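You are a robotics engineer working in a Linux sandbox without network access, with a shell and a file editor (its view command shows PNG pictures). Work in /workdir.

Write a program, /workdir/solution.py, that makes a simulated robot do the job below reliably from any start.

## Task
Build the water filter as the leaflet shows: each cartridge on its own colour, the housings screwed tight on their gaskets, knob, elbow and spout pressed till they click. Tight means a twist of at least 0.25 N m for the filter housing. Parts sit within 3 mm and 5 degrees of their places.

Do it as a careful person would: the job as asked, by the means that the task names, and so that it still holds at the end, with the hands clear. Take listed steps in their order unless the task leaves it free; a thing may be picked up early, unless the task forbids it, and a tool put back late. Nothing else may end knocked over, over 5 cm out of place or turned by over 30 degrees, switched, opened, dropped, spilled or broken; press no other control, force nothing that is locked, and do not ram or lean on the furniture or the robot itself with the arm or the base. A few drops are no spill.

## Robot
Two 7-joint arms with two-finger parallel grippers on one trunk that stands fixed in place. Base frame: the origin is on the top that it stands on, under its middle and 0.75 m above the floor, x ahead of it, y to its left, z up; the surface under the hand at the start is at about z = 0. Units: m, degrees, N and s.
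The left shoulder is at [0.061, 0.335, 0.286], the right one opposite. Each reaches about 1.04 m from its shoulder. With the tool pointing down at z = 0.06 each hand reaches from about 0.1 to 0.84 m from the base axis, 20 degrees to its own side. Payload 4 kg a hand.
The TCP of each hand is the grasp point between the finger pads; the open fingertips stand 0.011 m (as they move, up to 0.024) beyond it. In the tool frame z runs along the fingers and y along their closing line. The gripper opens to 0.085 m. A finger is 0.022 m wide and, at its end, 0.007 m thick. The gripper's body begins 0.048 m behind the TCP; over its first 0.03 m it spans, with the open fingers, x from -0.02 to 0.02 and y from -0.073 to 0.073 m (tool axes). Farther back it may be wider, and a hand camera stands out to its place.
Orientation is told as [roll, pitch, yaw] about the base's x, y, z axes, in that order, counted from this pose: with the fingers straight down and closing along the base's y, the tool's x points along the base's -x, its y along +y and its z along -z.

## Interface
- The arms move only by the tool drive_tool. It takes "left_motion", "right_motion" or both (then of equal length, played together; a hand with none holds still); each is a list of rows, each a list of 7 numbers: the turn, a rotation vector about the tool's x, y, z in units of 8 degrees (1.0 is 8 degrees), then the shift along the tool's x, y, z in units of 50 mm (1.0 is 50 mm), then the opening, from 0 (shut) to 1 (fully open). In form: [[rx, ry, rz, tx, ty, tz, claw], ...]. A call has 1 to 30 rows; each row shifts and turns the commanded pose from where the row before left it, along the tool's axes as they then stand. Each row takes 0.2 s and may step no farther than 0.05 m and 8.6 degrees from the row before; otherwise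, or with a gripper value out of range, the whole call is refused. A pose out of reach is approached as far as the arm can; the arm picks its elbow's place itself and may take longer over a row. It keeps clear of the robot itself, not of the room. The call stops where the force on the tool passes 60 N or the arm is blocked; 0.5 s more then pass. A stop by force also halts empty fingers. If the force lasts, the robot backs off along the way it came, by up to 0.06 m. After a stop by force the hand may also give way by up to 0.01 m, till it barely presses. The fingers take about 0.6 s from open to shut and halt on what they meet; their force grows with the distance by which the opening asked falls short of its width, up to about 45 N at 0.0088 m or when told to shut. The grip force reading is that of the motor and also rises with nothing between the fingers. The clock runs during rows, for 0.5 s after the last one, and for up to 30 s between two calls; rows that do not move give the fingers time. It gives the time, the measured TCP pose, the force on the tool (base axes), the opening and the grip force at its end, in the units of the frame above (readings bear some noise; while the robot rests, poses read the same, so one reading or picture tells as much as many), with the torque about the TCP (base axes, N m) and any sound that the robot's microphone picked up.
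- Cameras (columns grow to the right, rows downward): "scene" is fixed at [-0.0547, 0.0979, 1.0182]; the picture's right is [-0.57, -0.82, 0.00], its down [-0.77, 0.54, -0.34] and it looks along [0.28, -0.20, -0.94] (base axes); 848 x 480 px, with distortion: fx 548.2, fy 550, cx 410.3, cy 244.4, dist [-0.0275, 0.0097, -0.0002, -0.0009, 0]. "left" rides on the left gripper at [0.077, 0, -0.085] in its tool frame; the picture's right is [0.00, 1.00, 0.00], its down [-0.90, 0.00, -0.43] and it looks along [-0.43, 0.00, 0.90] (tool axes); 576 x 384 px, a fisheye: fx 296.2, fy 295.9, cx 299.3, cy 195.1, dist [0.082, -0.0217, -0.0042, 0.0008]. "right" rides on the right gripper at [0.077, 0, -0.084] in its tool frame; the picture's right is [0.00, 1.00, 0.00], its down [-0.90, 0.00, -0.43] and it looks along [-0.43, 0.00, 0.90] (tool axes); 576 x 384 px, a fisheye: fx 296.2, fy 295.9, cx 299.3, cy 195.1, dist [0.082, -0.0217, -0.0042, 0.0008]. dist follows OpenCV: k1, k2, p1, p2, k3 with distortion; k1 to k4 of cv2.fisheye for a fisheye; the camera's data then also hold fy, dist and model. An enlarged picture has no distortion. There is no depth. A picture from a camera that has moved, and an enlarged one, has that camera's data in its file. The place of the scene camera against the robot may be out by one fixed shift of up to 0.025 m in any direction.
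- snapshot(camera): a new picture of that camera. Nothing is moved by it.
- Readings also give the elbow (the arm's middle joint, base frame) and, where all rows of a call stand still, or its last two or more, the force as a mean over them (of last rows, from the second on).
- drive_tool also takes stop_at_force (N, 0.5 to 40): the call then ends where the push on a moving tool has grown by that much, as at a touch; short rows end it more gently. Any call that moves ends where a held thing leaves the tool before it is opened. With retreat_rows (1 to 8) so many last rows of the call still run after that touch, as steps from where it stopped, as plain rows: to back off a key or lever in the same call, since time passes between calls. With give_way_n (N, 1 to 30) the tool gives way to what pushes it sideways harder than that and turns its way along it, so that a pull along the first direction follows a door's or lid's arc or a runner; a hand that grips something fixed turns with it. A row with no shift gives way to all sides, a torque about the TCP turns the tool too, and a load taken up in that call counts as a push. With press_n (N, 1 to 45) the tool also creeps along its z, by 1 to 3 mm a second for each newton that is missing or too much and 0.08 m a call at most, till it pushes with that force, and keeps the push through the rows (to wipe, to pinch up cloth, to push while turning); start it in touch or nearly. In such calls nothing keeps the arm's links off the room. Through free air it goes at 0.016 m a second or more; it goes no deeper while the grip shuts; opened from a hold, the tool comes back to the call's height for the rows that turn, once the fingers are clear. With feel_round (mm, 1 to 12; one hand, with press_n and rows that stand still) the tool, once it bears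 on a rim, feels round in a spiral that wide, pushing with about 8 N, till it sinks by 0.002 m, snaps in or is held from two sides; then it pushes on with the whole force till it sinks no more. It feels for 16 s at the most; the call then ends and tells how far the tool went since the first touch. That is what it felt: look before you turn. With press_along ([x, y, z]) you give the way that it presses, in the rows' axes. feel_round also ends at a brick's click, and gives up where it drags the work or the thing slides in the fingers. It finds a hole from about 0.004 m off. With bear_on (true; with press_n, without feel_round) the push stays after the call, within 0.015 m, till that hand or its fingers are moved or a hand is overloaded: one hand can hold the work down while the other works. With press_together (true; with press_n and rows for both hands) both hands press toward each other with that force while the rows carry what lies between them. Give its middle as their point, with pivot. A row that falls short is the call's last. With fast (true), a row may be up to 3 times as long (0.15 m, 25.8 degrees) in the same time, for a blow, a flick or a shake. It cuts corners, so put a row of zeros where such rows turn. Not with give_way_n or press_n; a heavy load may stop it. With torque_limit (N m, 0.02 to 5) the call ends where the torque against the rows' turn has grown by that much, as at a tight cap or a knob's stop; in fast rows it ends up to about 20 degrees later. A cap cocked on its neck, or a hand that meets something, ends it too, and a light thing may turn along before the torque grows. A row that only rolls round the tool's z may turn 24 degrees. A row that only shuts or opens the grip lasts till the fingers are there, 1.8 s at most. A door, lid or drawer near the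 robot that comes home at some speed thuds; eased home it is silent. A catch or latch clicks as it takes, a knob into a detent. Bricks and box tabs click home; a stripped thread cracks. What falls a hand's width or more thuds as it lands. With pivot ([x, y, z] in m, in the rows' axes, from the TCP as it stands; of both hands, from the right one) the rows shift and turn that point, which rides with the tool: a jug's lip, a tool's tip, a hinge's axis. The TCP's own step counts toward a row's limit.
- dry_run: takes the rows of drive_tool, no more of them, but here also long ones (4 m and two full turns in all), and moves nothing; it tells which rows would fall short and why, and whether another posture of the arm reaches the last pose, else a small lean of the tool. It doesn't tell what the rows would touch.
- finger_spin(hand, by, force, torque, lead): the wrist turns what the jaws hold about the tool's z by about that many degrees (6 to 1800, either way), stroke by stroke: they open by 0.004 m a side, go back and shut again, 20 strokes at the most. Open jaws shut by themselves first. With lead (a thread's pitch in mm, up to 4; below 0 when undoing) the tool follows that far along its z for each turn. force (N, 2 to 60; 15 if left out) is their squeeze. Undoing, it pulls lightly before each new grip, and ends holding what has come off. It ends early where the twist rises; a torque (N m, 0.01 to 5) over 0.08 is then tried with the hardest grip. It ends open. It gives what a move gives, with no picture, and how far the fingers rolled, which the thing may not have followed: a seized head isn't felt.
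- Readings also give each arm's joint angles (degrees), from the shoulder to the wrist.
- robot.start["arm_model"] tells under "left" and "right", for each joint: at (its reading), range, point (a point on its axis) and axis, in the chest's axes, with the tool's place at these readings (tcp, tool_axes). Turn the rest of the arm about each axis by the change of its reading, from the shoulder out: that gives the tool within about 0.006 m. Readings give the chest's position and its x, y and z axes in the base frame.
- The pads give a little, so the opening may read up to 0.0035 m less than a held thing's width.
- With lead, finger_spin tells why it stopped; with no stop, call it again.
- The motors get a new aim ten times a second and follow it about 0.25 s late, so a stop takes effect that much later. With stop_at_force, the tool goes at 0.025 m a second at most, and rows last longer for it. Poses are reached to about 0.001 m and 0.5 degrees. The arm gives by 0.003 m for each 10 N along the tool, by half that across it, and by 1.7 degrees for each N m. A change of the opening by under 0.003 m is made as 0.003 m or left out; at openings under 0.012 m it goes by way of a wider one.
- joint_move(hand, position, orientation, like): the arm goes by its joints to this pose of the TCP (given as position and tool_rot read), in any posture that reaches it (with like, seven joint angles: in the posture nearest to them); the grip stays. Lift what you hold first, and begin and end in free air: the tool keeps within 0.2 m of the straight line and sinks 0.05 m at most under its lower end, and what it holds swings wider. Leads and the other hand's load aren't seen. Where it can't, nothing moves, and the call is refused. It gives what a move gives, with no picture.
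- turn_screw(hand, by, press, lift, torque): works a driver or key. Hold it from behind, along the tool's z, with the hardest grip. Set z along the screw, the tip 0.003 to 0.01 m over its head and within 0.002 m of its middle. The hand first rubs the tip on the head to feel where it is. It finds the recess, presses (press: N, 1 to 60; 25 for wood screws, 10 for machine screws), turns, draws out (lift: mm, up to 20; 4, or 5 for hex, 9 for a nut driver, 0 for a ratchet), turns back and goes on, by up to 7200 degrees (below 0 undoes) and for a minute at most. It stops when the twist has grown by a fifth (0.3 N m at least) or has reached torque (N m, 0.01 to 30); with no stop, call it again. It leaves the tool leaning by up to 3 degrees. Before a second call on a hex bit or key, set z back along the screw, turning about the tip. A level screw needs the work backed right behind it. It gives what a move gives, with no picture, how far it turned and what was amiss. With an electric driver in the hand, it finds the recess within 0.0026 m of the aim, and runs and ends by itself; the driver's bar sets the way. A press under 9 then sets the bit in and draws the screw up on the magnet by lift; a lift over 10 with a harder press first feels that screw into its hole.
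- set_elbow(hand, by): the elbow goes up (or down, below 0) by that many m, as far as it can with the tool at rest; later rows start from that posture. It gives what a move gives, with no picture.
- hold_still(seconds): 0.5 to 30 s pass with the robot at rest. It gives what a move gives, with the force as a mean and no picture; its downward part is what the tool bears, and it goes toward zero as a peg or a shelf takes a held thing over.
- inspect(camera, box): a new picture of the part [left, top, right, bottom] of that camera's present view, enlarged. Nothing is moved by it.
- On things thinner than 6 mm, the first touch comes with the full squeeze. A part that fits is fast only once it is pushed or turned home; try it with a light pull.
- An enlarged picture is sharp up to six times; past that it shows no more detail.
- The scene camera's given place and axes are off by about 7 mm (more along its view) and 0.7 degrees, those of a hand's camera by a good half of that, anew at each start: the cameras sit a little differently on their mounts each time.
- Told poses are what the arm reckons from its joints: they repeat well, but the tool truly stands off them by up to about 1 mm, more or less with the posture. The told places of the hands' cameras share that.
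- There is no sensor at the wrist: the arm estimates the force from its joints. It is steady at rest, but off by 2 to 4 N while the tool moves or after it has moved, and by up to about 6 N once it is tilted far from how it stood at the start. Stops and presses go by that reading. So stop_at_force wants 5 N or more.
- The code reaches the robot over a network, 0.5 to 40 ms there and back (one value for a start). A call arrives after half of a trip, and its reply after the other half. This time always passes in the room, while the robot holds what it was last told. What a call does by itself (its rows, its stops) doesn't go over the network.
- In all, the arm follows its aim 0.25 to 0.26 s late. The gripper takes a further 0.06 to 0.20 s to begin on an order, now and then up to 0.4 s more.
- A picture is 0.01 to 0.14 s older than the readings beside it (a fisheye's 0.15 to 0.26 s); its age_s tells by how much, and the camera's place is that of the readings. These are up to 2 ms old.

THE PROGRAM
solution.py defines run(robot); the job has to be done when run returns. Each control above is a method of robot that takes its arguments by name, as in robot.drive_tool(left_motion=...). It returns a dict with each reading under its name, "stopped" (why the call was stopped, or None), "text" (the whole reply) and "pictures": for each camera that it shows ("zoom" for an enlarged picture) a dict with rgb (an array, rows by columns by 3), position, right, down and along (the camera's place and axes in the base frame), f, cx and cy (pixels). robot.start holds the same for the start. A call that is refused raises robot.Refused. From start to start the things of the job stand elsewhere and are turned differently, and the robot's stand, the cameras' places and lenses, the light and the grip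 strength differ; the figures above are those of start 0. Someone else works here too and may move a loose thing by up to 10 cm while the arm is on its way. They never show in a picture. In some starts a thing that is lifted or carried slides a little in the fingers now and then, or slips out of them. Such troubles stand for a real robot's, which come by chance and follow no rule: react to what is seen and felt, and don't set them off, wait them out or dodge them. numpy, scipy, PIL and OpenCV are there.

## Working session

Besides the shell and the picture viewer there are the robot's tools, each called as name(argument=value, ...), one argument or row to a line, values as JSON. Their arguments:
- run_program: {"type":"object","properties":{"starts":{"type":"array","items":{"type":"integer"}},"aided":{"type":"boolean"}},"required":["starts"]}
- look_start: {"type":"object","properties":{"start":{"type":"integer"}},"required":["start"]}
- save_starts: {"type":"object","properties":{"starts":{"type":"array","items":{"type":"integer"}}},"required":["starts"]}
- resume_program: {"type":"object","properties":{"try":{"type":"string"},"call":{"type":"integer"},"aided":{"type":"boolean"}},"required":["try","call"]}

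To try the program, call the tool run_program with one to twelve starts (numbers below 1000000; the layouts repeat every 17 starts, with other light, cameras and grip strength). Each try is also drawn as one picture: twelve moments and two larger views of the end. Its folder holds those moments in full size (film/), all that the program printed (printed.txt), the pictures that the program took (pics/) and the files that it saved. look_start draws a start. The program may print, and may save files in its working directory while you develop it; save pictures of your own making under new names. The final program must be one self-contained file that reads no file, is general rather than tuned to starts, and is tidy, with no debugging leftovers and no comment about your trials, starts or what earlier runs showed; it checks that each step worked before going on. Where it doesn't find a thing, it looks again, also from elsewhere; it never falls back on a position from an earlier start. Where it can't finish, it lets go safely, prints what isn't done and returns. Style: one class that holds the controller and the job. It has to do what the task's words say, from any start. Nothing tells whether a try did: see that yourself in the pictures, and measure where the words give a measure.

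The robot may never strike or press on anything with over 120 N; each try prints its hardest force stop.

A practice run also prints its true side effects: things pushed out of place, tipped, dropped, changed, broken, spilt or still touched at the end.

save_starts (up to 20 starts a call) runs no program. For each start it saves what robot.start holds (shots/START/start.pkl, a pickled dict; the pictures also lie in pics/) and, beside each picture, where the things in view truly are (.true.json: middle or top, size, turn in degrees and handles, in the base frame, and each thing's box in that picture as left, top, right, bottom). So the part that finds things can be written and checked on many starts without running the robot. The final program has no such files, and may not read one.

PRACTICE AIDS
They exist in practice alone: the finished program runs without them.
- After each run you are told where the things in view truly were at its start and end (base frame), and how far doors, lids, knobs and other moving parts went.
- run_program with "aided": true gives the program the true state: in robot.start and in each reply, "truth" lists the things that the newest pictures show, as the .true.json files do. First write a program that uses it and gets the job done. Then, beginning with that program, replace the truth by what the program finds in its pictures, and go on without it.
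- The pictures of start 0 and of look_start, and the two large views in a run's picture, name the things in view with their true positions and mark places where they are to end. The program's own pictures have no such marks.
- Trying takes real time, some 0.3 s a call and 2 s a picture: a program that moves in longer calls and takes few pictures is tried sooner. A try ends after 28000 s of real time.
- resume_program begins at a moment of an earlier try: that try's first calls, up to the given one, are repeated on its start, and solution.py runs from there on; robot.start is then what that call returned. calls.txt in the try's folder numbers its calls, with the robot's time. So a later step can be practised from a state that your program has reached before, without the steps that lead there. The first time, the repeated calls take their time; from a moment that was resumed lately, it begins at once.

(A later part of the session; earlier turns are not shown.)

```bash
cd /workdir; sed -n 1,470p src/e_job.py
```

```text
MAX_GOES = 3  # after so many from one pick, the part is taken afresh


def leaflet_steps(base):
    """Parts and seats in the leaflet's order. Gaskets come from the left, and none is carried over a fitted one."""
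    from_right = sorted(NECKS, key=lambda neck: (base @ neck)[1, 3])
    return [(ELBOW, INLET), (KNOB, STEM), *product([GASKET], from_right), *product([CARTRIDGE], NECKS),
            *((HOUSING, NECKS[index]) for index in (1, 0, 2)), (SPOUT, OUTLET)]


class FilterBuilder:
    """The controller and the job. A step that goes wrong raises RuntimeError and is tried afresh."""

    def __init__(self, robot):
        self.robot, self.state = robot, dict(robot.start)
        chest = frame(self.state["chest position"], np.array(self.state["chest axes"]).T)
        self.arms = {hand: arm_layout(self.state["arm_model"][hand], chest) for hand in HANDS}
        self.lenses = {hand: self.state["pictures"][hand] for hand in HANDS}
        self.mounts = {hand: inv(self.tool(hand)) @ camera_pose(self.lenses[hand]) for hand in HANDS}
        self.openings = dict.fromkeys(HANDS, FULL_OPENING)
        self.things = [new_thing(COLUMN, shift(*arm.shoulder[:2])) for arm in self.arms.values()]
        self.ground = surroundings(0.38, -0.15)
        self.base, self.load, self.neck_colours = None, None, None
        self.steps, self.lost, self.failed_poses = leaflet_steps(UPRIGHT), [], []
        self.troubles = RuntimeError, robot.Refused
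        self.sounds = ""

    # ------------------------------------------------------------ moving

    def call(self, control, **arguments):
        self.state.update(getattr(self.robot, control)(**arguments))
        self.sounds += "".join(line for line in self.state["text"].splitlines() if line.startswith("heard"))
        if self.load:
            thing = self.load
            thing.pose = self.tool(thing.hand) @ thing.grip
            if not self.holds(thing.hand, thing.width) or "left the tool" in self.state["text"]:
                self.forget(thing)
                self.release()
                raise RuntimeError("it slipped out of the fingers")

    def tool(self, hand):
        axes = Rotation.from_euler("xyz", self.state[hand + "_tool_rot"], degrees=True).as_matrix()
        return frame(self.state[hand + "_position"], axes) @ DOWN

    def rows(self, hand, rows, **options):
        """Plays rows of six numbers at the present opening, and tells why they were stopped, if they were."""
        motion = [[*map(float, row), self.openings[hand] / FULL_OPENING] for row in rows]
        self.call("drive_tool", **{hand + "_motion": motion}, **options)
        return self.state["stopped"]

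    def drive(self, hand, goal, step=0.025, **options):
        """Moves the tool on a straight line."""
        start = self.tool(hand)
        spin, way = rotation_between(start, goal), goal[:3, 3] - start[:3, 3]
        count = int(np.clip(np.ceil(max(norm(way) / step, norm(spin) / 6)), 1, 30))
        axes = (start @ turn(spin / count, np.arange(count)))[:, :3, :3]
        return self.rows(hand, [[*spin / count / 8, *way @ now / count / 0.05] for now in axes], **options)

    def settle(self, hand, goal, within=0.0007):
        """Goes to a pose that is near and free, and corrects what the arm falls short."""
        for _ in range(3):
            tool = self.tool(hand)
            if distance(tool, goal) < within and norm(rotation_between(tool, goal)) < 800 * within:
                return
            if self.drive(hand, goal):
                raise RuntimeError(self.state["stopped"])
        if distance(self.tool(hand), goal) > within + 0.002:
            self.failed_poses.append(goal)
            raise RuntimeError(f"the {hand} hand falls short")

    def lower(self, hand, goal):
        """Goes down between things, ready to stop at a touch."""
        for _ in range(2):
            if not self.drive(hand, goal, step=0.005, stop_at_force=8):
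                return
        if distance(self.tool(hand), goal) > 0.002:
            self.failed_poses.append(goal)
            raise RuntimeError(f"the {hand} hand met something")

    def touch_down(self, hand, goal):
        """Creeps toward a pose till something is touched. Sounds count from here on."""
        self.sounds = ""
        self.drive(hand, goal, step=0.001, stop_at_force=7)

    def rise(self, hand, height):
        self.drive(hand, shift(z=height) @ self.tool(hand), step=0.012)

    def set_fingers(self, hand, opening):
        if opening != self.openings[hand]:
            self.openings[hand] = opening
            self.rows(hand, np.zeros((3, 6)))

    def cross(self, hand, goal):
        """Goes up as far as needed, across by the joints, and down to the goal."""
        arm, start, relief = self.arms[hand], self.tool(hand), self.relief(self.load)
        held = body(self.load.kind, self.load.grip)[::11] if self.load and self.load.hand == hand else np.zeros((1, 3))
        cloud = np.vstack([hand_cloud(self.state[hand + "_gripper_width"]), held])

        def free(route, heights, lenient):
            """Whether the route is clear. If lenient, it may come as near to tall things as its ends do."""
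            elbows, _, tools = arm_forward(arm, np.linspace(route[:-1], route[1:], 60))
            points, beside = apply(tools, cloud), apply(inv(elbows) @ tools, held)
            under = np.maximum(heights[cells(points)], TRAY_RIM + MARGINS[-1])
            low = points[..., 2] < under
            allowed = max(low[0, 0].sum(), low[-1, -1].sum()) if lenient and (under[low] > TALL).all() else 0
            off_arm = norm(beside - np.clip(beside[..., 2:], -arm.links[0], 0) * Z, axis=-1)
            return low.sum(-1).max() <= allowed and off_arm.min() > UPPER_ARM_ROOM

        swivels = posture(arm, np.array([start, goal]))[1]
        levels, reaches = np.arange(0.06, 0.52, 0.02), (0, 0.45, 0.3)  # with a reach, the hand is tucked in half way
        choices = sorted(product(levels, reaches, ROUTES), key=lambda way: way[0] + 0.13 * bool(way[1]) + way[2][2])
        self.failed_poses.append(goal)  # until it is reached
        for level, reach, (margin, lenient, _) in choices:
            limits = relief[MARGINS.index(margin)], lenient
            (first, last), room = arm_inverse(arm, raised(np.array([start, goal]), level), swivels)
            route = [first, tuck(arm, (first + last) / 2, reach, level), last] if reach else [first, last]
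            if room[1] > -5 and (room[0] > -10 or level < start[2, 3]) and free(route, *limits):
                if distance(self.tool(hand), raised(start, level)) > 0.003 and self.drive(hand, raised(start, level)):
                    raise RuntimeError(self.state["stopped"])
                route[0] = np.array(self.state[hand + "_joint angles"])
                if free(route, *limits):
                    break
        else:
            raise RuntimeError(f"there is no free way for the {hand} hand")
        for first, last in zip(route, route[1:]):
            self.swing(hand, first, last)
        self.settle(hand, goal, 0.005)
        self.failed_poses.pop()

    def swing(self, hand, first, last):
        """Goes from one posture to another; by halves, if the move is far, strays from its line or is refused."""
        poses = arm_forward(self.arms[hand], np.linspace(first, last, 30))[2]
        path, span = poses[:, :3, 3], abs(last - first).max()
        bow, sag = abs(path - np.linspace(path[0], path[-1], 30)).max(), path[[0, -1], 2].min() - path[:, 2].min()
        if bow < 0.12 and sag < 0.03 and span < 120:
            angles = Rotation.from_matrix((poses[-1] @ DOWN)[:3, :3]).as_euler("xyz", degrees=True)
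            with suppress(self.robot.Refused):
                self.call("joint_move", hand=hand, position=path[-1].tolist(), orientation=angles.tolist(),
                          like=last.tolist())
                if self.state["stopped"]:
                    raise RuntimeError(self.state["stopped"])
                return
            if span < 15:
                return self.settle(hand, poses[-1], 0.02)
        self.swing(hand, first, (first + last) / 2)
        self.swing(hand, (first + last) / 2, last)

    def park(self, hand):
        if distance(self.tool(hand), RESTS[hand]) > 0.02:
            self.cross(hand, RESTS[hand])

    def travel(self, hand, goal):
        self.park(HANDS[hand == "left"])
        self.cross(hand, goal)

    # ------------------------------------------------------------ planning

    def relief(self, handled=None, at=None):
        """Height maps of all but the handled thing, grown by each margin. A socket or holder at a pose is left out."""
        heights, holder = self.ground.copy(), at is not None and self.holder_at(at)
        for thing in self.things:
            if thing is not handled and thing is not holder:
                points = body(thing.kind, thing.pose)
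                if at is not None and (thing is self.base or thing.seat is not None):
                    points = points[norm(points[:, :2] - at[:2, 3], axis=1) > 0.026]
                np.maximum.at(heights, cells(points), points[:, 2])
        discs = (cv2.getStructuringElement(cv2.MORPH_ELLIPSE, (2 * round(size / CELL) + 1,) * 2) for size in MARGINS)
        return [cv2.dilate(heights, disc) + margin for disc, margin in zip(discs, MARGINS)]

    def holder_at(self, pose):
        holders = self.loose(*HOLDERS.values()) if lean(pose) < 9 else ()
        return next((holder for holder in holders if distance(holder.pose, pose) < 0.01), None)

    def strain(self, hand, tools, width, relief):
        """What it costs to come down on these tool poses; infinite if they are out of reach or blocked."""
        shape, tools = tools.shape[:-2], tools.reshape(-1, 4, 4)
        arm, other, tilt = self.arms[hand], HANDS[hand == "left"], 180 - lean(tools)
        line = np.linspace(*np.broadcast_arrays(arm.shoulder, [tools[:, :3, 3], apply(tools, -arm.links[2] * Z)]), 12)
        apart = np.min([norm((line[:, end] - place)[..., :2], axis=-1).min(0) - gap for end, place, gap in (
            (0, self.arms[other].shoulder, 0.15), (0, RESTS[other][:3, 3], 0.2), (1, MAST, 0.09))], axis=0)
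        cost = np.maximum(1 - apart / 0.08, 0) + (tilt / 40) ** 2 + 4 * abs(tools[:, 2, 1])
        cost[(apart < 0) | (tilt > 80) | (abs(tools[:, 2, 1]) > 0.55)] = np.inf
        cost[np.isfinite(cost)] += posture(arm, tools[np.isfinite(cost)])[0]
        for failed in self.failed_poses:
            alike = (tools[:, :3, :3] * failed[:3, :3]).sum((1, 2)) > 2.9
            cost += 3 * (alike & (norm(tools[:, :2, 3] - failed[:2, 3], axis=1) < 0.02))
        usable = np.isfinite(cost)
        points = apply(tools[usable], hand_cloud(width))
        under, lowest = cells(points), points[..., 2].min(-1)
        for heights, penalty in zip(relief, PENALTIES):
            cost[usable] += np.where((points[..., 2] < heights[under]).any(-1), penalty, 0)
        cost[usable] += np.where(lowest < -0.0015, np.inf, 150 * np.maximum(TRAY_RIM + 0.001 - lowest, 0))
        return cost.reshape(shape)

    def cheapest(self, costs):
        """The hand and the other indices of the least cost."""
        if np.isinf(np.min(costs)):
            raise RuntimeError("neither hand can get at it")
        hand, *indices = np.unravel_index(np.argmin(costs), np.shape(costs))
        return HANDS[hand], *indices

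    def grasp_costs(self, thing, pose):
        """The strain of a thing's grasps at this pose, by hand, style and spin."""
        kind, relief = thing.kind, self.relief(thing, pose)
        costs = np.zeros((2, *kind.grasps.shape[:2])) + kind.drawbacks[:, None]
        for index, width in product(range(2), set(kind.widths)):
            styles = kind.widths == width
            costs[index, styles] += self.strain(HANDS[index], pose @ kind.grasps[styles], width, relief)
        if kind is GASKET:  # one that hangs on something is taken by its high side
            heights = (pose @ kind.grasps @ shift(z=fingertip(0)))[..., 2, 3]
            costs += 800 * np.maximum(heights.max() - heights - 0.002, 0)
        return costs

    def plan(self, thing, goal, spots=()):
        """The cheapest grasp that takes a thing to the goal, if given, and by way of one of the spots, if given."""
        kind, take, heights = thing.kind, self.grasp_costs(thing, thing.pose), self.relief(thing)[2]
        put = None if goal is None else self.grasp_costs(thing, goal).min(-1, keepdims=True)
        ways = [(take + (np.inf if goal is None else put), None)]
        for rest in kind.rests[kind.propped:]:
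            bother = 1 if lean(rest) == 0 else 2.5 if lean(thing.pose) > 45 else 9
            if min(costs.min() for costs, _ in ways) > 5 + bother:
                for pose in rest_poses(kind, rest, np.reshape(spots, (-1, 3)), np.inf):
                    if heights[cells(body(kind, pose))].max() < 0:
                        there = self.grasp_costs(thing, pose).min(-1, keepdims=True)
                        onward = 0 if goal is None else (there + put).min()
                        ways.append((take + there + onward + bother, pose))
        costs, stop = min(ways, key=lambda way: way[0].min())
        hand, style, spin = np.unravel_index(costs.argmin(), costs.shape)
        return Record(cost=costs.min(), thing=thing, stop=stop, hand=HANDS[hand], width=kind.widths[style],
                      grasp=kind.grasps[style, spin])

    def blockers(self, plan, goal, spots=()):
        """The neighbours that make a plan dear, the nearest first."""
        here, things, found = middle(plan.thing.kind, plan.thing.pose), self.things, []
        for other in sorted(self.loose(*PARTS), key=lambda other: norm(middle(other.kind, other.pose) - here))[1:]:
            if norm(middle(other.kind, other.pose) - here) < 0.13:
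                self.things = [thing for thing in things if thing is not other]
                found += [other] * bool(self.plan(plan.thing, goal, spots).cost <= plan.cost - 5)
        self.things = things
        return found

    def choose(self, things, goal):
        """A plan for one of the things: straight to the goal, with a regrasp, or first moving a neighbour away."""
        plan = min((self.plan(thing, goal) for thing in things), key=lambda plan: plan.cost)
        if plan.cost > 8 and (plan.cost > 15 or lean(plan.thing.pose) > 45 or self.blockers(plan, goal)):
            spots = self.bare_spots()
            plan = min((self.plan(thing, goal, spots) for thing in things), key=lambda plan: plan.cost)
            far = [spot for spot in spots if norm(spot - middle(plan.thing.kind, plan.thing.pose)) > 0.15]
            for other in self.blockers(plan, goal, spots) if plan.cost > 8 else ():
                clearing = self.plan(other, None, far)
                if clearing.cost < plan.cost + 2:
                    return clearing
        if np.isinf(plan.cost):
            raise RuntimeError("there is no way to bring it to its seat")
        return plan

    # ------------------------------------------------------------ looking

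    def look(self, hand, centre, radius):
        """An enlarged picture of a ball round the centre, veiled by the hand's own fingers."""
        self.call("hold_still", seconds=0.5)
        tool, lens = self.tool(hand), self.lenses[hand]
        local = apply(inv(tool @ self.mounts[hand]), centre)
        angle = np.arccos(local[2] / norm(local))
        at = (lens["cx"], lens["cy"]) + lens["f"] * (angle + lens["dist"][0] * angle ** 3) * local[:2] / norm(local[:2])
        size = int(np.clip(2.1 * lens["f"] * radius / norm(local), 96, 340))
        corner = np.clip(at - size / 2, 0, np.array(lens["rgb"].shape[1::-1]) - size).astype(int)
        picture = self.robot.inspect(camera=hand, box=[*corner.tolist(), *(corner + size).tolist()])["pictures"]["zoom"]
        view = make_view(picture, tool @ self.mounts[hand])
        view.tool = tool
        hide_behind(view, tool, gripper_pieces(self.state[hand + "_gripper_width"]))
        return view

    def veiled(self, view, subject=None):
        """The view, also veiled by all known things but its subject."""
        view = Record(**{**vars(view), "veil": view.veil.copy()})
        for thing in self.things:
            if thing is not subject:
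                hide_behind(view, thing.pose, thing.kind.pieces)
        return view

    def overlook(self, hand, spot, bearing=0, away=0.44, subject=None):
        """A picture from over a spot, with the camera turned by a bearing if it can be; None if it can't get there."""
        aside = np.array([0, 25, -25, 50, -50, 90, -90])[:, None]
        tools = turn(Z, heading(spot - self.arms[hand].shoulder) + 180 + bearing + aside) @ turn(
            Y, np.array([11, 0, 25, -12, 40])) @ DOWN
        tools[..., :3, 3] = spot - apply(tools, self.mounts[hand][:3, 3] + away * np.array([-0.29, 0, 0.957]))
        cost = self.strain(hand, tools, FULL_OPENING, self.relief(self.load)) + abs(aside) / 25 + np.arange(5) / 4
        ball = (middle(subject.kind, subject.pose), subject.kind.radius + 0.025) if subject else (spot, 0.48 * away)
        with suppress(*self.troubles):
            if cost.min() < PENALTIES[1]:
                self.travel(hand, tools.reshape(-1, 4, 4)[cost.argmin()])
                if not self.load:
                    self.set_fingers(hand, FULL_OPENING)
                return self.look(hand, *ball)
        return None

    def missing(self, kind):
        return kind.count - sum(thing.kind is kind for thing in self.things)

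    def loose(self, *kinds):
        return [thing for kind in kinds for thing in self.things if thing.kind is kind and thing.seat is None]

    def bare_spots(self):
        """A few places where the pictures show nothing but table or tray."""
        spots, heights = [], self.relief()[-1]
        for station in STATIONS:
            view = self.overlook(nearer_hand(station), station)
            if view:
                places = lattice((0.14, -0.62, 0), (0.5, 0.3, 0), 0.01)
                room = sample(bare_room(view), pixels(view, places)[None])[0] * view.camera[2, 3] / view.f
                for place in places[np.argsort(-room)[:np.sum(room > 0.06)]]:
                    if heights[cells(place)] < 0 and all(norm(place - spot) > 0.1 for spot in spots):
                        spots.append(place)
            if len(spots) > 3:
                break
        return spots

    def sightings(self, views, kind, rests):
        """Where the newest view seems to show a part, resting in one of these ways or in its socket; the best first."""
        places = lattice((-0.08, -0.85, TRAY_FLOOR), (0.64, 0.55, TRAY_FLOOR), kind.step)
        places = places[in_picture(views[-1], places) & (self.ground[cells(places)] < 0.06)]
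        places[(abs(apply(inv(self.base.pose), places)[:, :2]) < (0.14, 0.065)).all(1), 2] = DECK
        places[:, 2] += self.base.pose[2, 3]
        shown = [self.veiled(view) for view in views]
        found = [entry for rest in rests for entry in search(shown, kind, rest_poses(kind, rest, places, kind.step))
                 if not clashes(kind, entry[1], self.things)]
        for seat in [seat for due, seat in self.steps if self.lost and kind is due is self.steps[0][0]]:
            found += search(shown, kind, self.base.pose @ seat @ lifts(kind))[:1]
        return [pose for score, pose in sorted(found, key=lambda entry: -entry[0]) if score > kind.sure]

    def note(self, kind, pose, view):
        thing = new_thing(kind, pose)
        thing.colour = colour_at(view, apply(pose, np.outer(np.linspace(0.01, 0.06, 9), Z)))
        self.things.append(thing)
        return thing

    def detect(self, views):
        """Notes the parts that show in the newest view as they are laid out."""
        for kind in PARTS:
            for rest in kind.rests[:kind.usual]:
                for pose in self.sightings(views, kind, [rest]) if self.missing(kind) else ():
                    if self.missing(kind) and not clashes(kind, pose, self.loose(kind)):
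                        self.note(kind, pose, views[-1])

    def recover(self, views, doubts):
        """Forgets the parts that are gone from their places in the newest view, and looks there for fallen ones.

        A place is passed over where a part was supposed, and not found, as many times as doubts.
        """
        for thing in self.loose(*PARTS):
            shown = [self.veiled(views[-1], thing)]
            in_sight = match(shown, thing.kind.wires, thing.pose, 0, lambda view, points: 1)[0] > 0.9
            if in_sight and likeness(shown, thing.kind, thing.pose) < 0.12:
                self.forget(thing)
        for kind in filter(self.missing, PARTS):
            for pose in self.sightings(views, kind, kind.rests)[:5]:
                errors = sum(thing.kind is kind and distance(thing.pose, pose) < 0.012 for thing in self.lost)
                if self.missing(kind) and errors < doubts and not clashes(kind, pose, self.loose(kind)):
                    self.locate(self.note(kind, pose, views[-1]), views[-1])

    def locate(self, thing, view):
        """Measures a fallen thing from two sides, as it may lean on something."""
        kind, centre = thing.kind, middle(thing.kind, thing.pose)
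        views = (self.overlook(nearer_hand(centre), centre + aside * Y, 0, 0.27, thing) for aside in (0.07, -0.07))
        views = [self.veiled(near, thing) for near in views if near] or [self.veiled(view, thing)]
        ray = view.camera[:3, 3] - centre
        nearer = shift(*np.outer(np.arange(-0.008, 0.025, 0.002), ray / ray[2]).T) @ thing.pose
        score, pose = best_fit(views, outline(kind, thing.pose), [(thing.pose, (0.003, 0.003, 0.003, 2, 2, 5)),
                                                                  (nearer, (0.004, 0.004, 0.003, 25, 25, 10))])
        if not score or likeness(views, kind, pose) < 0.8 * kind.sure:
            return self.forget(thing)
        thing.pose, beside = pose, abs(GRID[1] - centre[1]) < 0.13
        front = (body(kind, pose) @ (1, 0, -1 / LEAFLET_SLOPE)).max() + 0.004  # the leaflet must stand behind it
        self.ground[beside] = np.minimum(self.ground, surroundings(front, centre[1]))[beside]

    def survey(self):
        """Looks for all missing parts, beginning where the last one was lost."""
        stations = STATIONS
        if self.lost:
            near = middle(self.lost[-1].kind, self.lost[-1].pose) * (1, 1, 0)
            stations = [near, *STATIONS[np.argsort(norm(STATIONS - near, axis=1))]]
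        for doubts, bearing in enumerate((0, 70, -70), 2):
            views = []
            for spot in stations:
                view = any(map(self.missing, PARTS)) and self.overlook(nearer_hand(spot), spot, bearing)
                if view:
                    views.append(view)
                    if self.lost or bearing:
                        self.recover(views, doubts)
                    else:
                        self.detect(views)
        if any(map(self.missing, PARTS)):
            raise RuntimeError("not found: " + ", ".join(kind.name for kind in PARTS if self.missing(kind)))

    def find_base(self, hand=None):
        """Looks for the base, with whatever is on it, and returns the view that shows it, if there is one."""
        near = self.base.pose[:3, 3] * (1, 1, 0) if self.base else STATIONS[4]
        hand = hand or (HANDS[self.load.hand == "left"] if self.load else nearer_hand(near))
        kind = self.base.kind if self.base else BASE
        fitted = [placed(thing.seat, thing.kind.wires) for thing in self.things if thing.seat is not None]
        kind = Record(**{**vars(kind), "wires": np.vstack([kind.wires, *fitted])})
        for spot in near + [(0, 0, 0), (0, -0.12, 0), (0, 0.14, 0), (0.08, 0, 0), (0, 0.3, 0)]:
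            view = self.overlook(hand, spot)
            if view and self.base and self.follow(self.base, view, 0.02):
                return view
            places = spot + lattice((-0.16, -0.16, 0), (0.16, 0.16, 0), kind.step)
            poses = rest_poses(kind, UPRIGHT, places, kind.step)
            for score, pose in search([view], kind, poses)[:1] if view else ():
                if score > kind.sure:
                    if not self.base:
                        self.base = new_thing(BASE, pose)
                        self.things.append(self.base)
                    self.move_base(pose)
                    return view
        return None

    def move_base(self, pose):
        self.base.pose = pose
        for thing in self.things:
            if thing.seat is not None:
                thing.pose = pose @ thing.seat

    def calibrate(self, hand):
        """Finds how the hand's camera really sits, from its own fingers and from views all round the base."""
        self.set_fingers(hand, FULL_OPENING)
        sights = [(self.look(hand, apply(self.tool(hand), pad[:, :3].mean(0)), 0.026), pad) for pad in FINGERS]
        for view, _ in sights:
            view.veil[3:-3, 3:-3] = 9
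        tools = self.tool(hand) @ shift(*lattice([-0.012] * 3, [0.012] * 3, 0.001).T)
        seen = tools[sum(match([view], pad[::2], tools, 0.0012) for view, pad in sights).argmax()]
        self.mounts[hand] = mount = inv(seen) @ self.tool(hand) @ self.mounts[hand]
        views = [self.find_base(hand)]
        if not views[0]:
            raise RuntimeError("the base isn't found")
        self.ground = surroundings(body(BASE, self.base.pose)[:, 0].max() + 0.018, self.base.pose[1, 3])
        views += filter(None, (self.overlook(hand, middle(BASE, self.base.pose), way, 0.34) for way in (110, -110)))

        def place(unknowns):
            to_camera, base = inv(moved(mount, unknowns[:6])), moved(self.base.pose, unknowns[6:12])
            return 2 * [to_camera] + [to_camera @ inv(shift(*error) @ view.tool) @ base
                                      for view, error in zip(views, unknowns[12:].reshape(-1, 3))]

        sigma = [*[0.003] * 3, *[0.008] * 3, 0.005, 0.005, 0.0007, 0.002, 0.002, 0.02, *[0.0003] * 3 * len(views)]
        spans = np.geomspace([0.001] * 2 + [0.008] * len(views), [0.0004] * 2 + [0.0007] * len(views), 11)
        unknowns = adjust(sights + [(view, BASE.wires) for view in views], place, sigma, spans)
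        self.mounts[hand] = moved(mount, unknowns[:6])
        self.move_base(moved(self.base.pose, unknowns[6:12]))
        for view in views:
            view.camera = view.tool @ self.mounts[hand]
        if min((match([view], BASE.wires, self.base.pose, 0.002)[0] for view in views[1:]), default=0) < 0.3:
            raise RuntimeError(f"the {hand} camera's views of the base don't agree")
        self.neck_colours = [colour_at(views[-1], placed(self.base.pose @ neck, ring(0.031, 0.01))[:, :3])
                             for neck in NECKS]

    def follow(self, thing, view, reach=0.01, spin=10):
        """Measures a resting thing afresh, and tells whether it shows within reach of where it was."""
        kind, wires = thing.kind, outline(thing.kind, thing.pose)
        spin = 1 if kind.round and lean(thing.pose) < 30 else spin
        guesses = [(thing.pose, (0.001, 0.001, 0.0003, 0.1, 0.1, 0.5))] * (thing is self.base) + [
            (thing.pose, (reach, reach, *play(kind, thing.pose), spin))]
        wires = wires[in_picture(view, apply(thing.pose, wires[:, :3]))]
        score, pose = best_fit([self.veiled(view, thing)], wires, guesses)
        if score:
            thing.pose = pose
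            self.move_base(self.base.pose)
        return score > 0
```

```bash
cd /workdir; sed -n 470,910p src/e_job.py
```

```text
    def follow_load(self, view):
        """Measures how the held thing sits in the fingers; it may have slid or swung between them."""
        thing, view = self.load, self.veiled(view, self.load)
        view.camera, points = self.mounts[thing.hand], np.vstack(thing.kind.pieces)
        pinch = points[norm(apply(thing.grip, points) - (fingertip(thing.width) - 0.008) * Z, axis=1).argmin()]
        sunk = shift(*np.outer(np.arange(-0.002, 0.021, 0.002), -view.tool[2, :3]).T) @ thing.grip
        if thing.kind is SPOUT and abs(thing.grip[1, 1]) > 0.5:  # with its gooseneck aside, it may also have rolled
            sunk = sunk[:, None] @ turn(Z, np.arange(-12, 13, 3))
        if thing.kind is GASKET:
            guesses = [(thing.grip, (0.001, 0.0005, 0.0002, 4, 1.5, 2)),
                       (thing.grip, (0.01, 0.0005, 0.0002, 18, 18, 2))]
        else:
            guesses = [(thing.grip, (0.0005, 0.0005, 0.0005, 0.5, 1, 0.5)), (sunk, (0.001, 0.0005, 0.002, 1, 18, 1)),
                       (sunk, (0.008, 0.0005, 0.004, 1, 18, 1))]
        score, grip = best_fit([view], outline(thing.kind), guesses, pinch)
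        if score:
            thing.grip, thing.pose = grip, view.tool @ grip
        return score > 0

    def forget(self, thing):
        self.things = [other for other in self.things if other is not thing]
        self.lost.append(thing)

    def examine(self, thing, hand, seat):
        """Looks at the base and at a part that was let go over a seat: in its socket, or else somewhere near."""
        kind = thing.kind
        view = self.look(hand, middle(kind, thing.pose), 0.07 + 0.3 * kind.top)
        self.follow(self.base, view, 0.018)
        homes = self.base.pose @ seat @ lifts(kind)
        if kind is GASKET:
            astray = homes[3:], (0.005, 0.005, 0.002, 26, 26, 4)
        else:
            poses = shift(z=-self.offset(thing, seat)[2, 3]) @ lifts(kind) @ thing.pose
            astray = poses[:, None] @ turn(Z, np.arange(-30, 31, 3) * (not kind.round)), (0.002, 0.002, 0.002, 3, 3, 4)
        guesses = (homes, (0.0005, 0.0005, 0.002, 2, 2, 4)), astray
        score, pose = best_fit([self.veiled(view, thing)], kind.wires, guesses)
        if not score:
            self.forget(thing)
            raise RuntimeError(f"the {kind.name} doesn't show on its seat")
        thing.pose = pose

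    # ------------------------------------------------------------ handling

    def holds(self, hand, width):
        return -0.004 < self.state[hand + "_gripper_width"] - width < 0.003

    def straddle(self, thing, hand, grasp, width):
        """Brings the open fingers down round a thing, looking at it before and after."""
        kind, near = thing.kind, grasp @ shift(z=-thing.kind.standoff)
        top = body(kind, thing.pose)[:, 2].max()
        lift = shift(z=max(top + 0.015 - apply(thing.pose @ near, hand_cloud(width))[:, 2].min(), 0))

        def check(*leeway):
            if not self.follow(thing, self.look(hand, middle(kind, thing.pose), kind.radius + 0.02), *leeway):
                self.forget(thing)
                raise RuntimeError(f"the {kind.name} isn't where it was")

        self.travel(hand, lift @ thing.pose @ near)
        self.set_fingers(hand, width + kind.room)
        check(0.012, 10)
        self.settle(hand, lift @ thing.pose @ near)
        if kind.standoff:
            self.lower(hand, thing.pose @ near)
        try:
            self.lower(hand, thing.pose @ grasp)
            check(0.004, 1)
            self.settle(hand, thing.pose @ grasp)
        except RuntimeError:
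            self.back_off(hand, kind)
            raise

    def back_off(self, hand, kind):
        if kind.standoff:
            self.drive(hand, self.tool(hand) @ shift(z=-kind.standoff), step=0.007)

    def pick(self, plan):
        thing, hand, kind = plan.thing, plan.hand, plan.thing.kind
        self.straddle(thing, hand, plan.grasp, plan.width)
        if kind is GASKET:  # the fingertips go down to what it lies on
            self.drive(hand, shift(z=-0.002) @ self.tool(hand), step=0.001, stop_at_force=6)
        self.set_fingers(hand, kind.squeeze)
        if not self.holds(hand, plan.width):
            self.failed_poses.append(self.tool(hand))
            self.set_fingers(hand, plan.width + kind.room)
            self.back_off(hand, kind)
            self.forget(thing)
            raise RuntimeError("the fingers missed it")
        grip = inv(self.tool(hand)) @ thing.pose
        off = apply(grip, plan.grasp[:3, 3])
        thing.grip = shift(y=-off[1], z=-off[2] - 0.0006 if kind is GASKET else 0) @ grip
        thing.hand, thing.width, thing.origin, self.load = hand, plan.width, thing.pose, thing
        thing.goes = 0 if plan.stop is None else MAX_GOES
        if kind.stem and lean(thing.pose) < 9 and thing.pose[2, 3] < 0.01:
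            self.draw_out()
        else:
            self.lift(0.03)

    def lift(self, height):
        if self.drive(self.load.hand, shift(z=height) @ self.tool(self.load.hand), step=0.005, stop_at_force=20):
            self.release()
            raise RuntimeError("it doesn't come up")

    def draw_out(self):
        """Stands the held part up in its holder and lifts it out. If the stem jams, the holder comes along."""
        thing, hand = self.load, self.load.hand
        waist = shift(*apply(thing.pose, 0.008 * Z)) @ turn(Z, heading(thing.pose[:, 0]))
        thing.origin = waist @ shift(z=-0.008)
        if not self.holder_at(thing.origin):
            self.things.append(new_thing(HOLDERS[thing.kind.name], thing.origin))
        for tilt in (0, 1.5, -1.5, 0.5):
            tool = waist @ turn(X, tilt) @ shift(z=-0.008) @ inv(thing.grip)
            self.lower(hand, tool)
            self.lift(0.045)
            if self.follow(self.holder_at(thing.origin), self.look(hand, waist[:3, 3], 0.04), 0.006):
                return

    def release(self):
        thing, self.load = self.load, None
        self.set_fingers(thing.hand, thing.width + thing.kind.room)
        self.back_off(thing.hand, thing.kind)

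    def best_spin(self, goal):
        """How the held thing, if it is round, is best turned about its axis to be put at a pose."""
        thing = self.load
        spins = turn(Z, np.arange(0, 360, 5) if thing.kind.round else np.zeros(1))
        cost = self.strain(thing.hand, goal @ spins @ inv(thing.grip), thing.width, self.relief(thing, goal))
        if not np.isfinite(cost.min()):
            raise RuntimeError(f"the {thing.kind.name} can't be put there as it is held")
        return spins[cost.argmin()]

    def set_down(self, pose):
        """Puts the held thing down on the table or a tray, or back into its holder.

        If it touches too soon it is lifted again; in the end it is let go all the same, and looked for afresh.
        """
        thing, hand, holder = self.load, self.load.hand, self.holder_at(pose)
        self.travel(hand, shift(z=0.04) @ pose @ inv(thing.grip))
        view = self.look(hand, middle(thing.kind, thing.pose) - 0.015 * Z, thing.kind.radius + 0.035)
        shows = self.follow_load(view)
        if holder and self.follow(holder, view):
            pose = frame(holder.pose[:3, 3], pose[:3, :3])
        if shows:
            self.settle(hand, shift(z=0.025) @ pose @ inv(thing.grip))
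        self.drive(hand, shift(z=-0.002) @ pose @ inv(thing.grip), step=0.001, stop_at_force=6)
        if holder and thing.pose[2, 3] > pose[2, 3] + 0.008:
            self.feel(hand)
        down = thing.pose[2, 3] < pose[2, 3] + 0.008
        if not down and thing.goes <= MAX_GOES:
            self.rise(hand, 0.02)
            raise RuntimeError(f"the {thing.kind.name} can't be put down there")
        self.release()
        if not down:
            self.forget(thing)
        elif holder:
            thing.pose = pose @ thing.kind.rests[0]

    def feel(self, hand):
        """Feels round for the hole whose rim the held part stands on, and tells whether it sank."""
        down = -self.tool(hand)[2, :3]
        return "sank" in (self.rows(hand, np.zeros((2, 6)), press_n=10, feel_round=4, press_along=down.tolist()) or "")

    def offset(self, thing, seat):
        """A thing's pose as seen from a seat."""
        return inv(self.base.pose @ seat) @ thing.pose

    def insert(self, seat):
        """Lines the held part up over its seat, lets it in and, if it snaps, presses it home."""
        thing, hand, kind = self.load, self.load.hand, self.load.kind
        spin = self.best_spin(self.base.pose @ seat @ shift(z=kind.mouth if kind is GASKET else kind.home))

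        def tool_at(height):
            return self.base.pose @ seat @ shift(z=height) @ spin @ inv(thing.grip)

        self.travel(hand, tool_at(kind.hover))
        for height, radius in ((kind.hover, 0.11), (kind.mouth + 0.007, 0.07)):
            if height < kind.hover:
                self.lower(hand, tool_at(height))
            centre = apply(self.base.pose @ seat, (DECK + middle(kind, thing.pose)[2]) / 2 * Z)
            view = self.look(hand, centre, radius + 0.3 * kind.top)
            if not self.follow_load(view):
                raise RuntimeError(f"the {kind.name} doesn't show in the hand")
            due = not thing.goes and in_picture(view, apply(self.base.pose @ seat, DECK * Z))
            if not self.follow(self.base, view) and due:
                raise RuntimeError("the base doesn't show where it was")
            self.settle(hand, tool_at(height))
        if kind is GASKET:
            self.hook(hand, self.base.pose @ seat @ shift(z=RIM), tool_at(RIM))
        else:
            self.let_in(seat, tool_at)
        self.release()
        self.rise(hand, 0.03 + kind.standoff)
        self.examine(thing, hand, seat)

    def let_in(self, seat, tool_at):
        """Lowers the held part into its socket, feeling for that if it stops on the rim."""
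        thing, hand, kind = self.load, self.load.hand, self.load.kind
        bottom = THREAD_START if kind is HOUSING else kind.home

        def outside():
            return self.offset(thing, seat)[2, 3] > (kind.mouth + bottom) / 2

        self.touch_down(hand, tool_at(bottom - 0.001))
        sank = outside() and self.feel(hand)
        if kind.snaps and (sank or not outside()):
            thing.fast = self.press(hand, tool_at(bottom - 0.004)[2, 3]) == "clicked"
        if outside() and not thing.fast and not (kind is HOUSING and sank):
            self.rise(hand, 0.025)
            raise RuntimeError(f"the {kind.name} doesn't go in")

    def hook(self, hand, rim, level):
        """Dips the gasket's far side behind a neck's rim and draws it up to the neck, so that it can drop over it.

        At the tool pose level the gasket would lie right on the rim.
        """
        near = rim @ turn(Z, heading((inv(rim) @ level)[:3, 3])) @ shift(x=0.024)
        for along, height in ((-0.0012, 0.0035), (-0.0012, 0.002), (0.001, 0.0018)):
            self.drive(hand, near @ shift(x=along, z=height) @ turn(Y, -4.5) @ inv(near) @ level, step=0.002)

    def press(self, hand, floor):
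        """Pushes straight down, harder and harder, takes the push off again, and tells what ended it."""
        def outcome():
            if "snap" in self.sounds or "click" in self.sounds:
                return "clicked"
            return "firm" if push() > 48 else "low" if self.tool(hand)[2, 3] < floor else None

        def push():
            return self.state[hand + "_contact_force"][2]

        for _ in range(25):
            if outcome() or self.drive(hand, shift(z=-0.0018) @ self.tool(hand), step=0.001):
                break
        ending = outcome()
        for _ in range(4):
            if push() > 7:
                self.rise(hand, push() / 3500)
        return ending

    def push_home(self, thing, seat):
        """Presses on a part's peak with the shut fingertips. If it was home already, it stays down without a click."""
        kind = thing.kind
        tips = turn(Z, ROUND) @ turn(Y, np.array([[0], [-12], [12]])) @ DOWN @ shift(z=-fingertip(0))
        tips, relief = shift(y=kind.peak, z=kind.top) @ tips, self.relief(thing, thing.pose)
        hand, style, spin = self.cheapest([self.strain(hand, thing.pose @ tips, 0, relief) for hand in HANDS])
        tip = tips[style, spin]
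        self.travel(hand, shift(z=0.02) @ thing.pose @ tip)
        self.set_fingers(hand, 0)
        self.examine(thing, hand, seat)
        self.settle(hand, shift(z=0.008) @ thing.pose @ tip)
        self.touch_down(hand, shift(z=-0.003) @ thing.pose @ tip)
        ending = self.press(hand, self.tool(hand)[2, 3] - 0.01)
        thing.fast = ending == "clicked"
        self.rise(hand, 0.03)
        self.set_fingers(hand, 0.05)
        self.examine(thing, hand, seat)
        thing.fast |= ending == "firm" and self.in_place(thing, seat)

    def strip_down(self, thing, seat):
        """Pushes a gasket that is stuck on a neck down to the deck, with a fingertip on either side of the neck."""
        opening = 0.051
        tips = turn(Z, ROUND) @ DOWN @ shift(z=-fingertip(opening))

        def tools_at(height):
            return shift(*0.004 * thing.pose[:2, 2]) @ self.base.pose @ seat @ shift(z=height) @ tips

        relief = self.relief(thing, self.base.pose @ seat)
        hand, spin = self.cheapest([self.strain(hand, tools_at(DECK + 0.013), opening, relief) + (hand != thing.hand)
                                    + 15 * abs(tools_at(0)[:, :3, 0] @ thing.pose[:3, 2]) for hand in HANDS])
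        self.travel(hand, tools_at(RIM + 0.02)[spin])
        self.set_fingers(hand, opening)
        self.examine(thing, hand, seat)
        self.settle(hand, tools_at(RIM + 0.007)[spin])
        self.touch_down(hand, tools_at(DECK + 0.003)[spin])
        self.press(hand, tools_at(DECK + 0.004)[spin][2, 3])
        self.rise(hand, 0.04)
        self.examine(thing, hand, seat)

    def screw(self, thing, seat, sense):
        """Turns a housing from above, stroke by stroke: down till it is tight, or (sense -1) a full turn back."""
        thing.pose = frame(thing.pose[:3, 3], self.base.pose[:3, :3])
        relief, width = self.relief(thing, thing.pose), HOUSING.widths[0]
        grips = grasps(width, [0.074], [0], ROUND)[0].poses
        sweeps = thing.pose @ grips[:, None] @ turn(Z, sense * np.linspace(0, STROKE, 7))
        costs = [self.strain(hand, sweeps, width, relief) + (arm_inverse(self.arms[hand], sweeps)[0][..., 6] / 50) ** 2
                 + (hand != thing.hand) / 2 for hand in HANDS]  # far from its middle, the wrist rolls less truly
        hand, first = self.cheapest(np.max(costs, axis=2))
        self.straddle(thing, hand, grips[first], width)
        start, thing.fast = self.tool(hand), False
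        for _ in range(16 if sense > 0 else 3):
            self.call("finger_spin", hand=hand, by=sense * STROKE, force=30, lead=sense * 1000 * PITCH,
                      torque=TIGHT if sense > 0 else 2 * TIGHT)
            if self.state["stopped"]:
                thing.fast = sense > 0 and "torque asked for" in self.state["stopped"]
                break
            height = max(self.tool(hand)[2, 3] - start[2, 3], HOUSING.home - THREAD_START - 0.001)
            self.drive(hand, shift(z=height) @ start)
        self.rows(hand, np.zeros((3, 6)))
        self.rise(hand, 0.03)
        self.examine(thing, hand, seat)

    # ------------------------------------------------------------ the job

    def entered(self, thing, seat):
        """Whether a part is in its socket, if perhaps not all the way."""
        pose, kind = self.offset(thing, seat), thing.kind
        return thing.fast or (norm(pose[:2, 3]) < 0.005 and pose[2, 3] < kind.mouth - 0.001
                              and lean(pose) < (30 if kind is GASKET else 12))

    def in_place(self, thing, seat):
        pose = self.offset(thing, seat)
        return (norm(pose[:2, 3]) < (0.005 if thing.fast else 0.003) and abs(pose[2, 3] - thing.kind.home) < 0.003
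                and lean(pose) < 4.5)

    def seated(self, thing, seat):
        if thing.kind.snaps:
            return thing.fast
        return self.in_place(thing, seat) and (thing.fast or thing.kind is not HOUSING)

    def stays(self, thing, seat):
        """Whether a part is to be brought home from where it is: while there is hope, or as it can't be taken off."""
        hopeful = thing.kind is not CARTRIDGE and thing.goes < MAX_GOES
        caught = thing.kind is HOUSING or thing.kind is GASKET and self.offset(thing, seat)[2, 3] < RIM - 0.007
        return self.seated(thing, seat) or (hopeful or caught) and self.entered(thing, seat)

    def candidates(self, kind, seat):
        """The loose parts that may go on a seat: for a cartridge, the one whose colour matches the neck's."""
        loose = self.loose(kind)
        if kind is not CARTRIDGE:
            near = [thing for thing in loose if norm(self.offset(thing, seat)[:2, 3]) < 0.04]
            return near or [thing for thing in loose if not any(self.entered(thing, neck) for neck in NECKS)] or loose
        first = [neck is seat for neck in NECKS].index(True)
        return min(permutations(loose), key=lambda order: sum(
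            norm(thing.colour - colour) for thing, colour in zip(order, self.neck_colours[first:])))[:1]

    def attempt(self, kind, seat, troubled):
        """One go at fitting a part, from whatever state the goes before left. Tells whether it is done."""
        if self.load and self.load.goes >= MAX_GOES:
            self.set_down(self.load.origin)
        if troubled and not self.find_base():
            raise RuntimeError("the base isn't found")
        if not self.load:
            self.survey()
        thing = self.load or next((thing for thing in self.candidates(kind, seat) if self.stays(thing, seat)), None)
        if not thing:
            goal = self.base.pose @ seat @ shift(z=kind.mouth if kind is GASKET else kind.home)
            plan = self.choose(self.candidates(kind, seat), goal)
            thing = plan.thing
            self.pick(plan)
            if plan.stop is not None:
                self.set_down(plan.stop @ self.best_spin(plan.stop))
                return False
        if self.load:
            self.insert(seat)
        if self.entered(thing, seat) and not self.seated(thing, seat):
            self.bring_home(thing, seat)
        if not self.seated(thing, seat):
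            raise RuntimeError(f"the {kind.name} doesn't sit right")
        self.attach(thing, seat)
        return True

    def bring_home(self, thing, seat):
        thing.goes += 1
        if thing.kind is HOUSING:
            if thing.fast and self.offset(thing, seat)[2, 3] > HOUSING.home + 0.003:  # it binds before it is down
                self.screw(thing, seat, -1)
            self.screw(thing, seat, 1)
        elif thing.kind is GASKET:
            self.strip_down(thing, seat)
        elif thing.kind.snaps:
            self.push_home(thing, seat)

    def attach(self, thing, seat):
        """Counts a fitted part to the base, whose own edges it now covers."""
        kind, wires, askew = thing.kind, self.base.kind.wires, heading(self.offset(thing, seat)[:, 0])
        if not kind.round and abs(askew) > 5:
            print(f"The {kind.name} is fast, but seems to point {abs(askew):.0f} degrees aside.")
        thing.seat = seat @ shift(z=kind.home)
        self.move_base(self.base.pose)
        if kind is not GASKET:
            covered = norm(wires[:, :2] - seat[:2, 3], axis=1) < (0.026 if kind is HOUSING else 0.02)
            self.base.kind = Record(**{**vars(BASE), "wires": wires[~covered], "contrasts": [], "sure": 0.3})

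    def install(self, kind, seat):
        troubled = False
        for _ in range(16):
            try:
                if self.attempt(kind, seat, troubled):
                    return
            except self.troubles as trouble:
                print(f"{kind.name}: {trouble}")
                troubled = True
                if self.load:
                    self.load.goes += 1
        raise RuntimeError(f"the {kind.name} couldn't be fitted")

    def prepare(self, hand):
        for _ in range(3):
            try:
                self.park(HANDS[hand == "left"])
                return self.calibrate(hand)
            except self.troubles as trouble:
                print(f"{hand} camera: {trouble}")
        raise RuntimeError(f"the {hand} camera couldn't be set up")

    def withdraw(self):
        """Puts back what is still held, or else puts it down where it is, and takes both hands clear."""
        with suppress(*self.troubles):
            if self.load:
                self.set_down(self.load.origin)
        with suppress(*self.troubles):
            if self.load:
                down = shift(z=-body(self.load.kind, self.load.pose)[:, 2].min())
                self.drive(self.load.hand, down @ self.tool(self.load.hand), step=0.005, stop_at_force=8)
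                self.release()
        for hand in HANDS:
            with suppress(*self.troubles):
                self.park(hand)

    def build(self):
        try:
            for hand in HANDS:
                self.prepare(hand)
            self.steps = leaflet_steps(self.base.pose)
            while self.steps:
                self.install(*self.steps[0])
                self.steps.pop(0)
        except RuntimeError as trouble:
            print(f"Stopped, as {trouble}. Not done:", ", ".join(kind.name for kind, _ in self.steps))
        self.withdraw()


def run(robot):
    FilterBuilder(robot).build()
```

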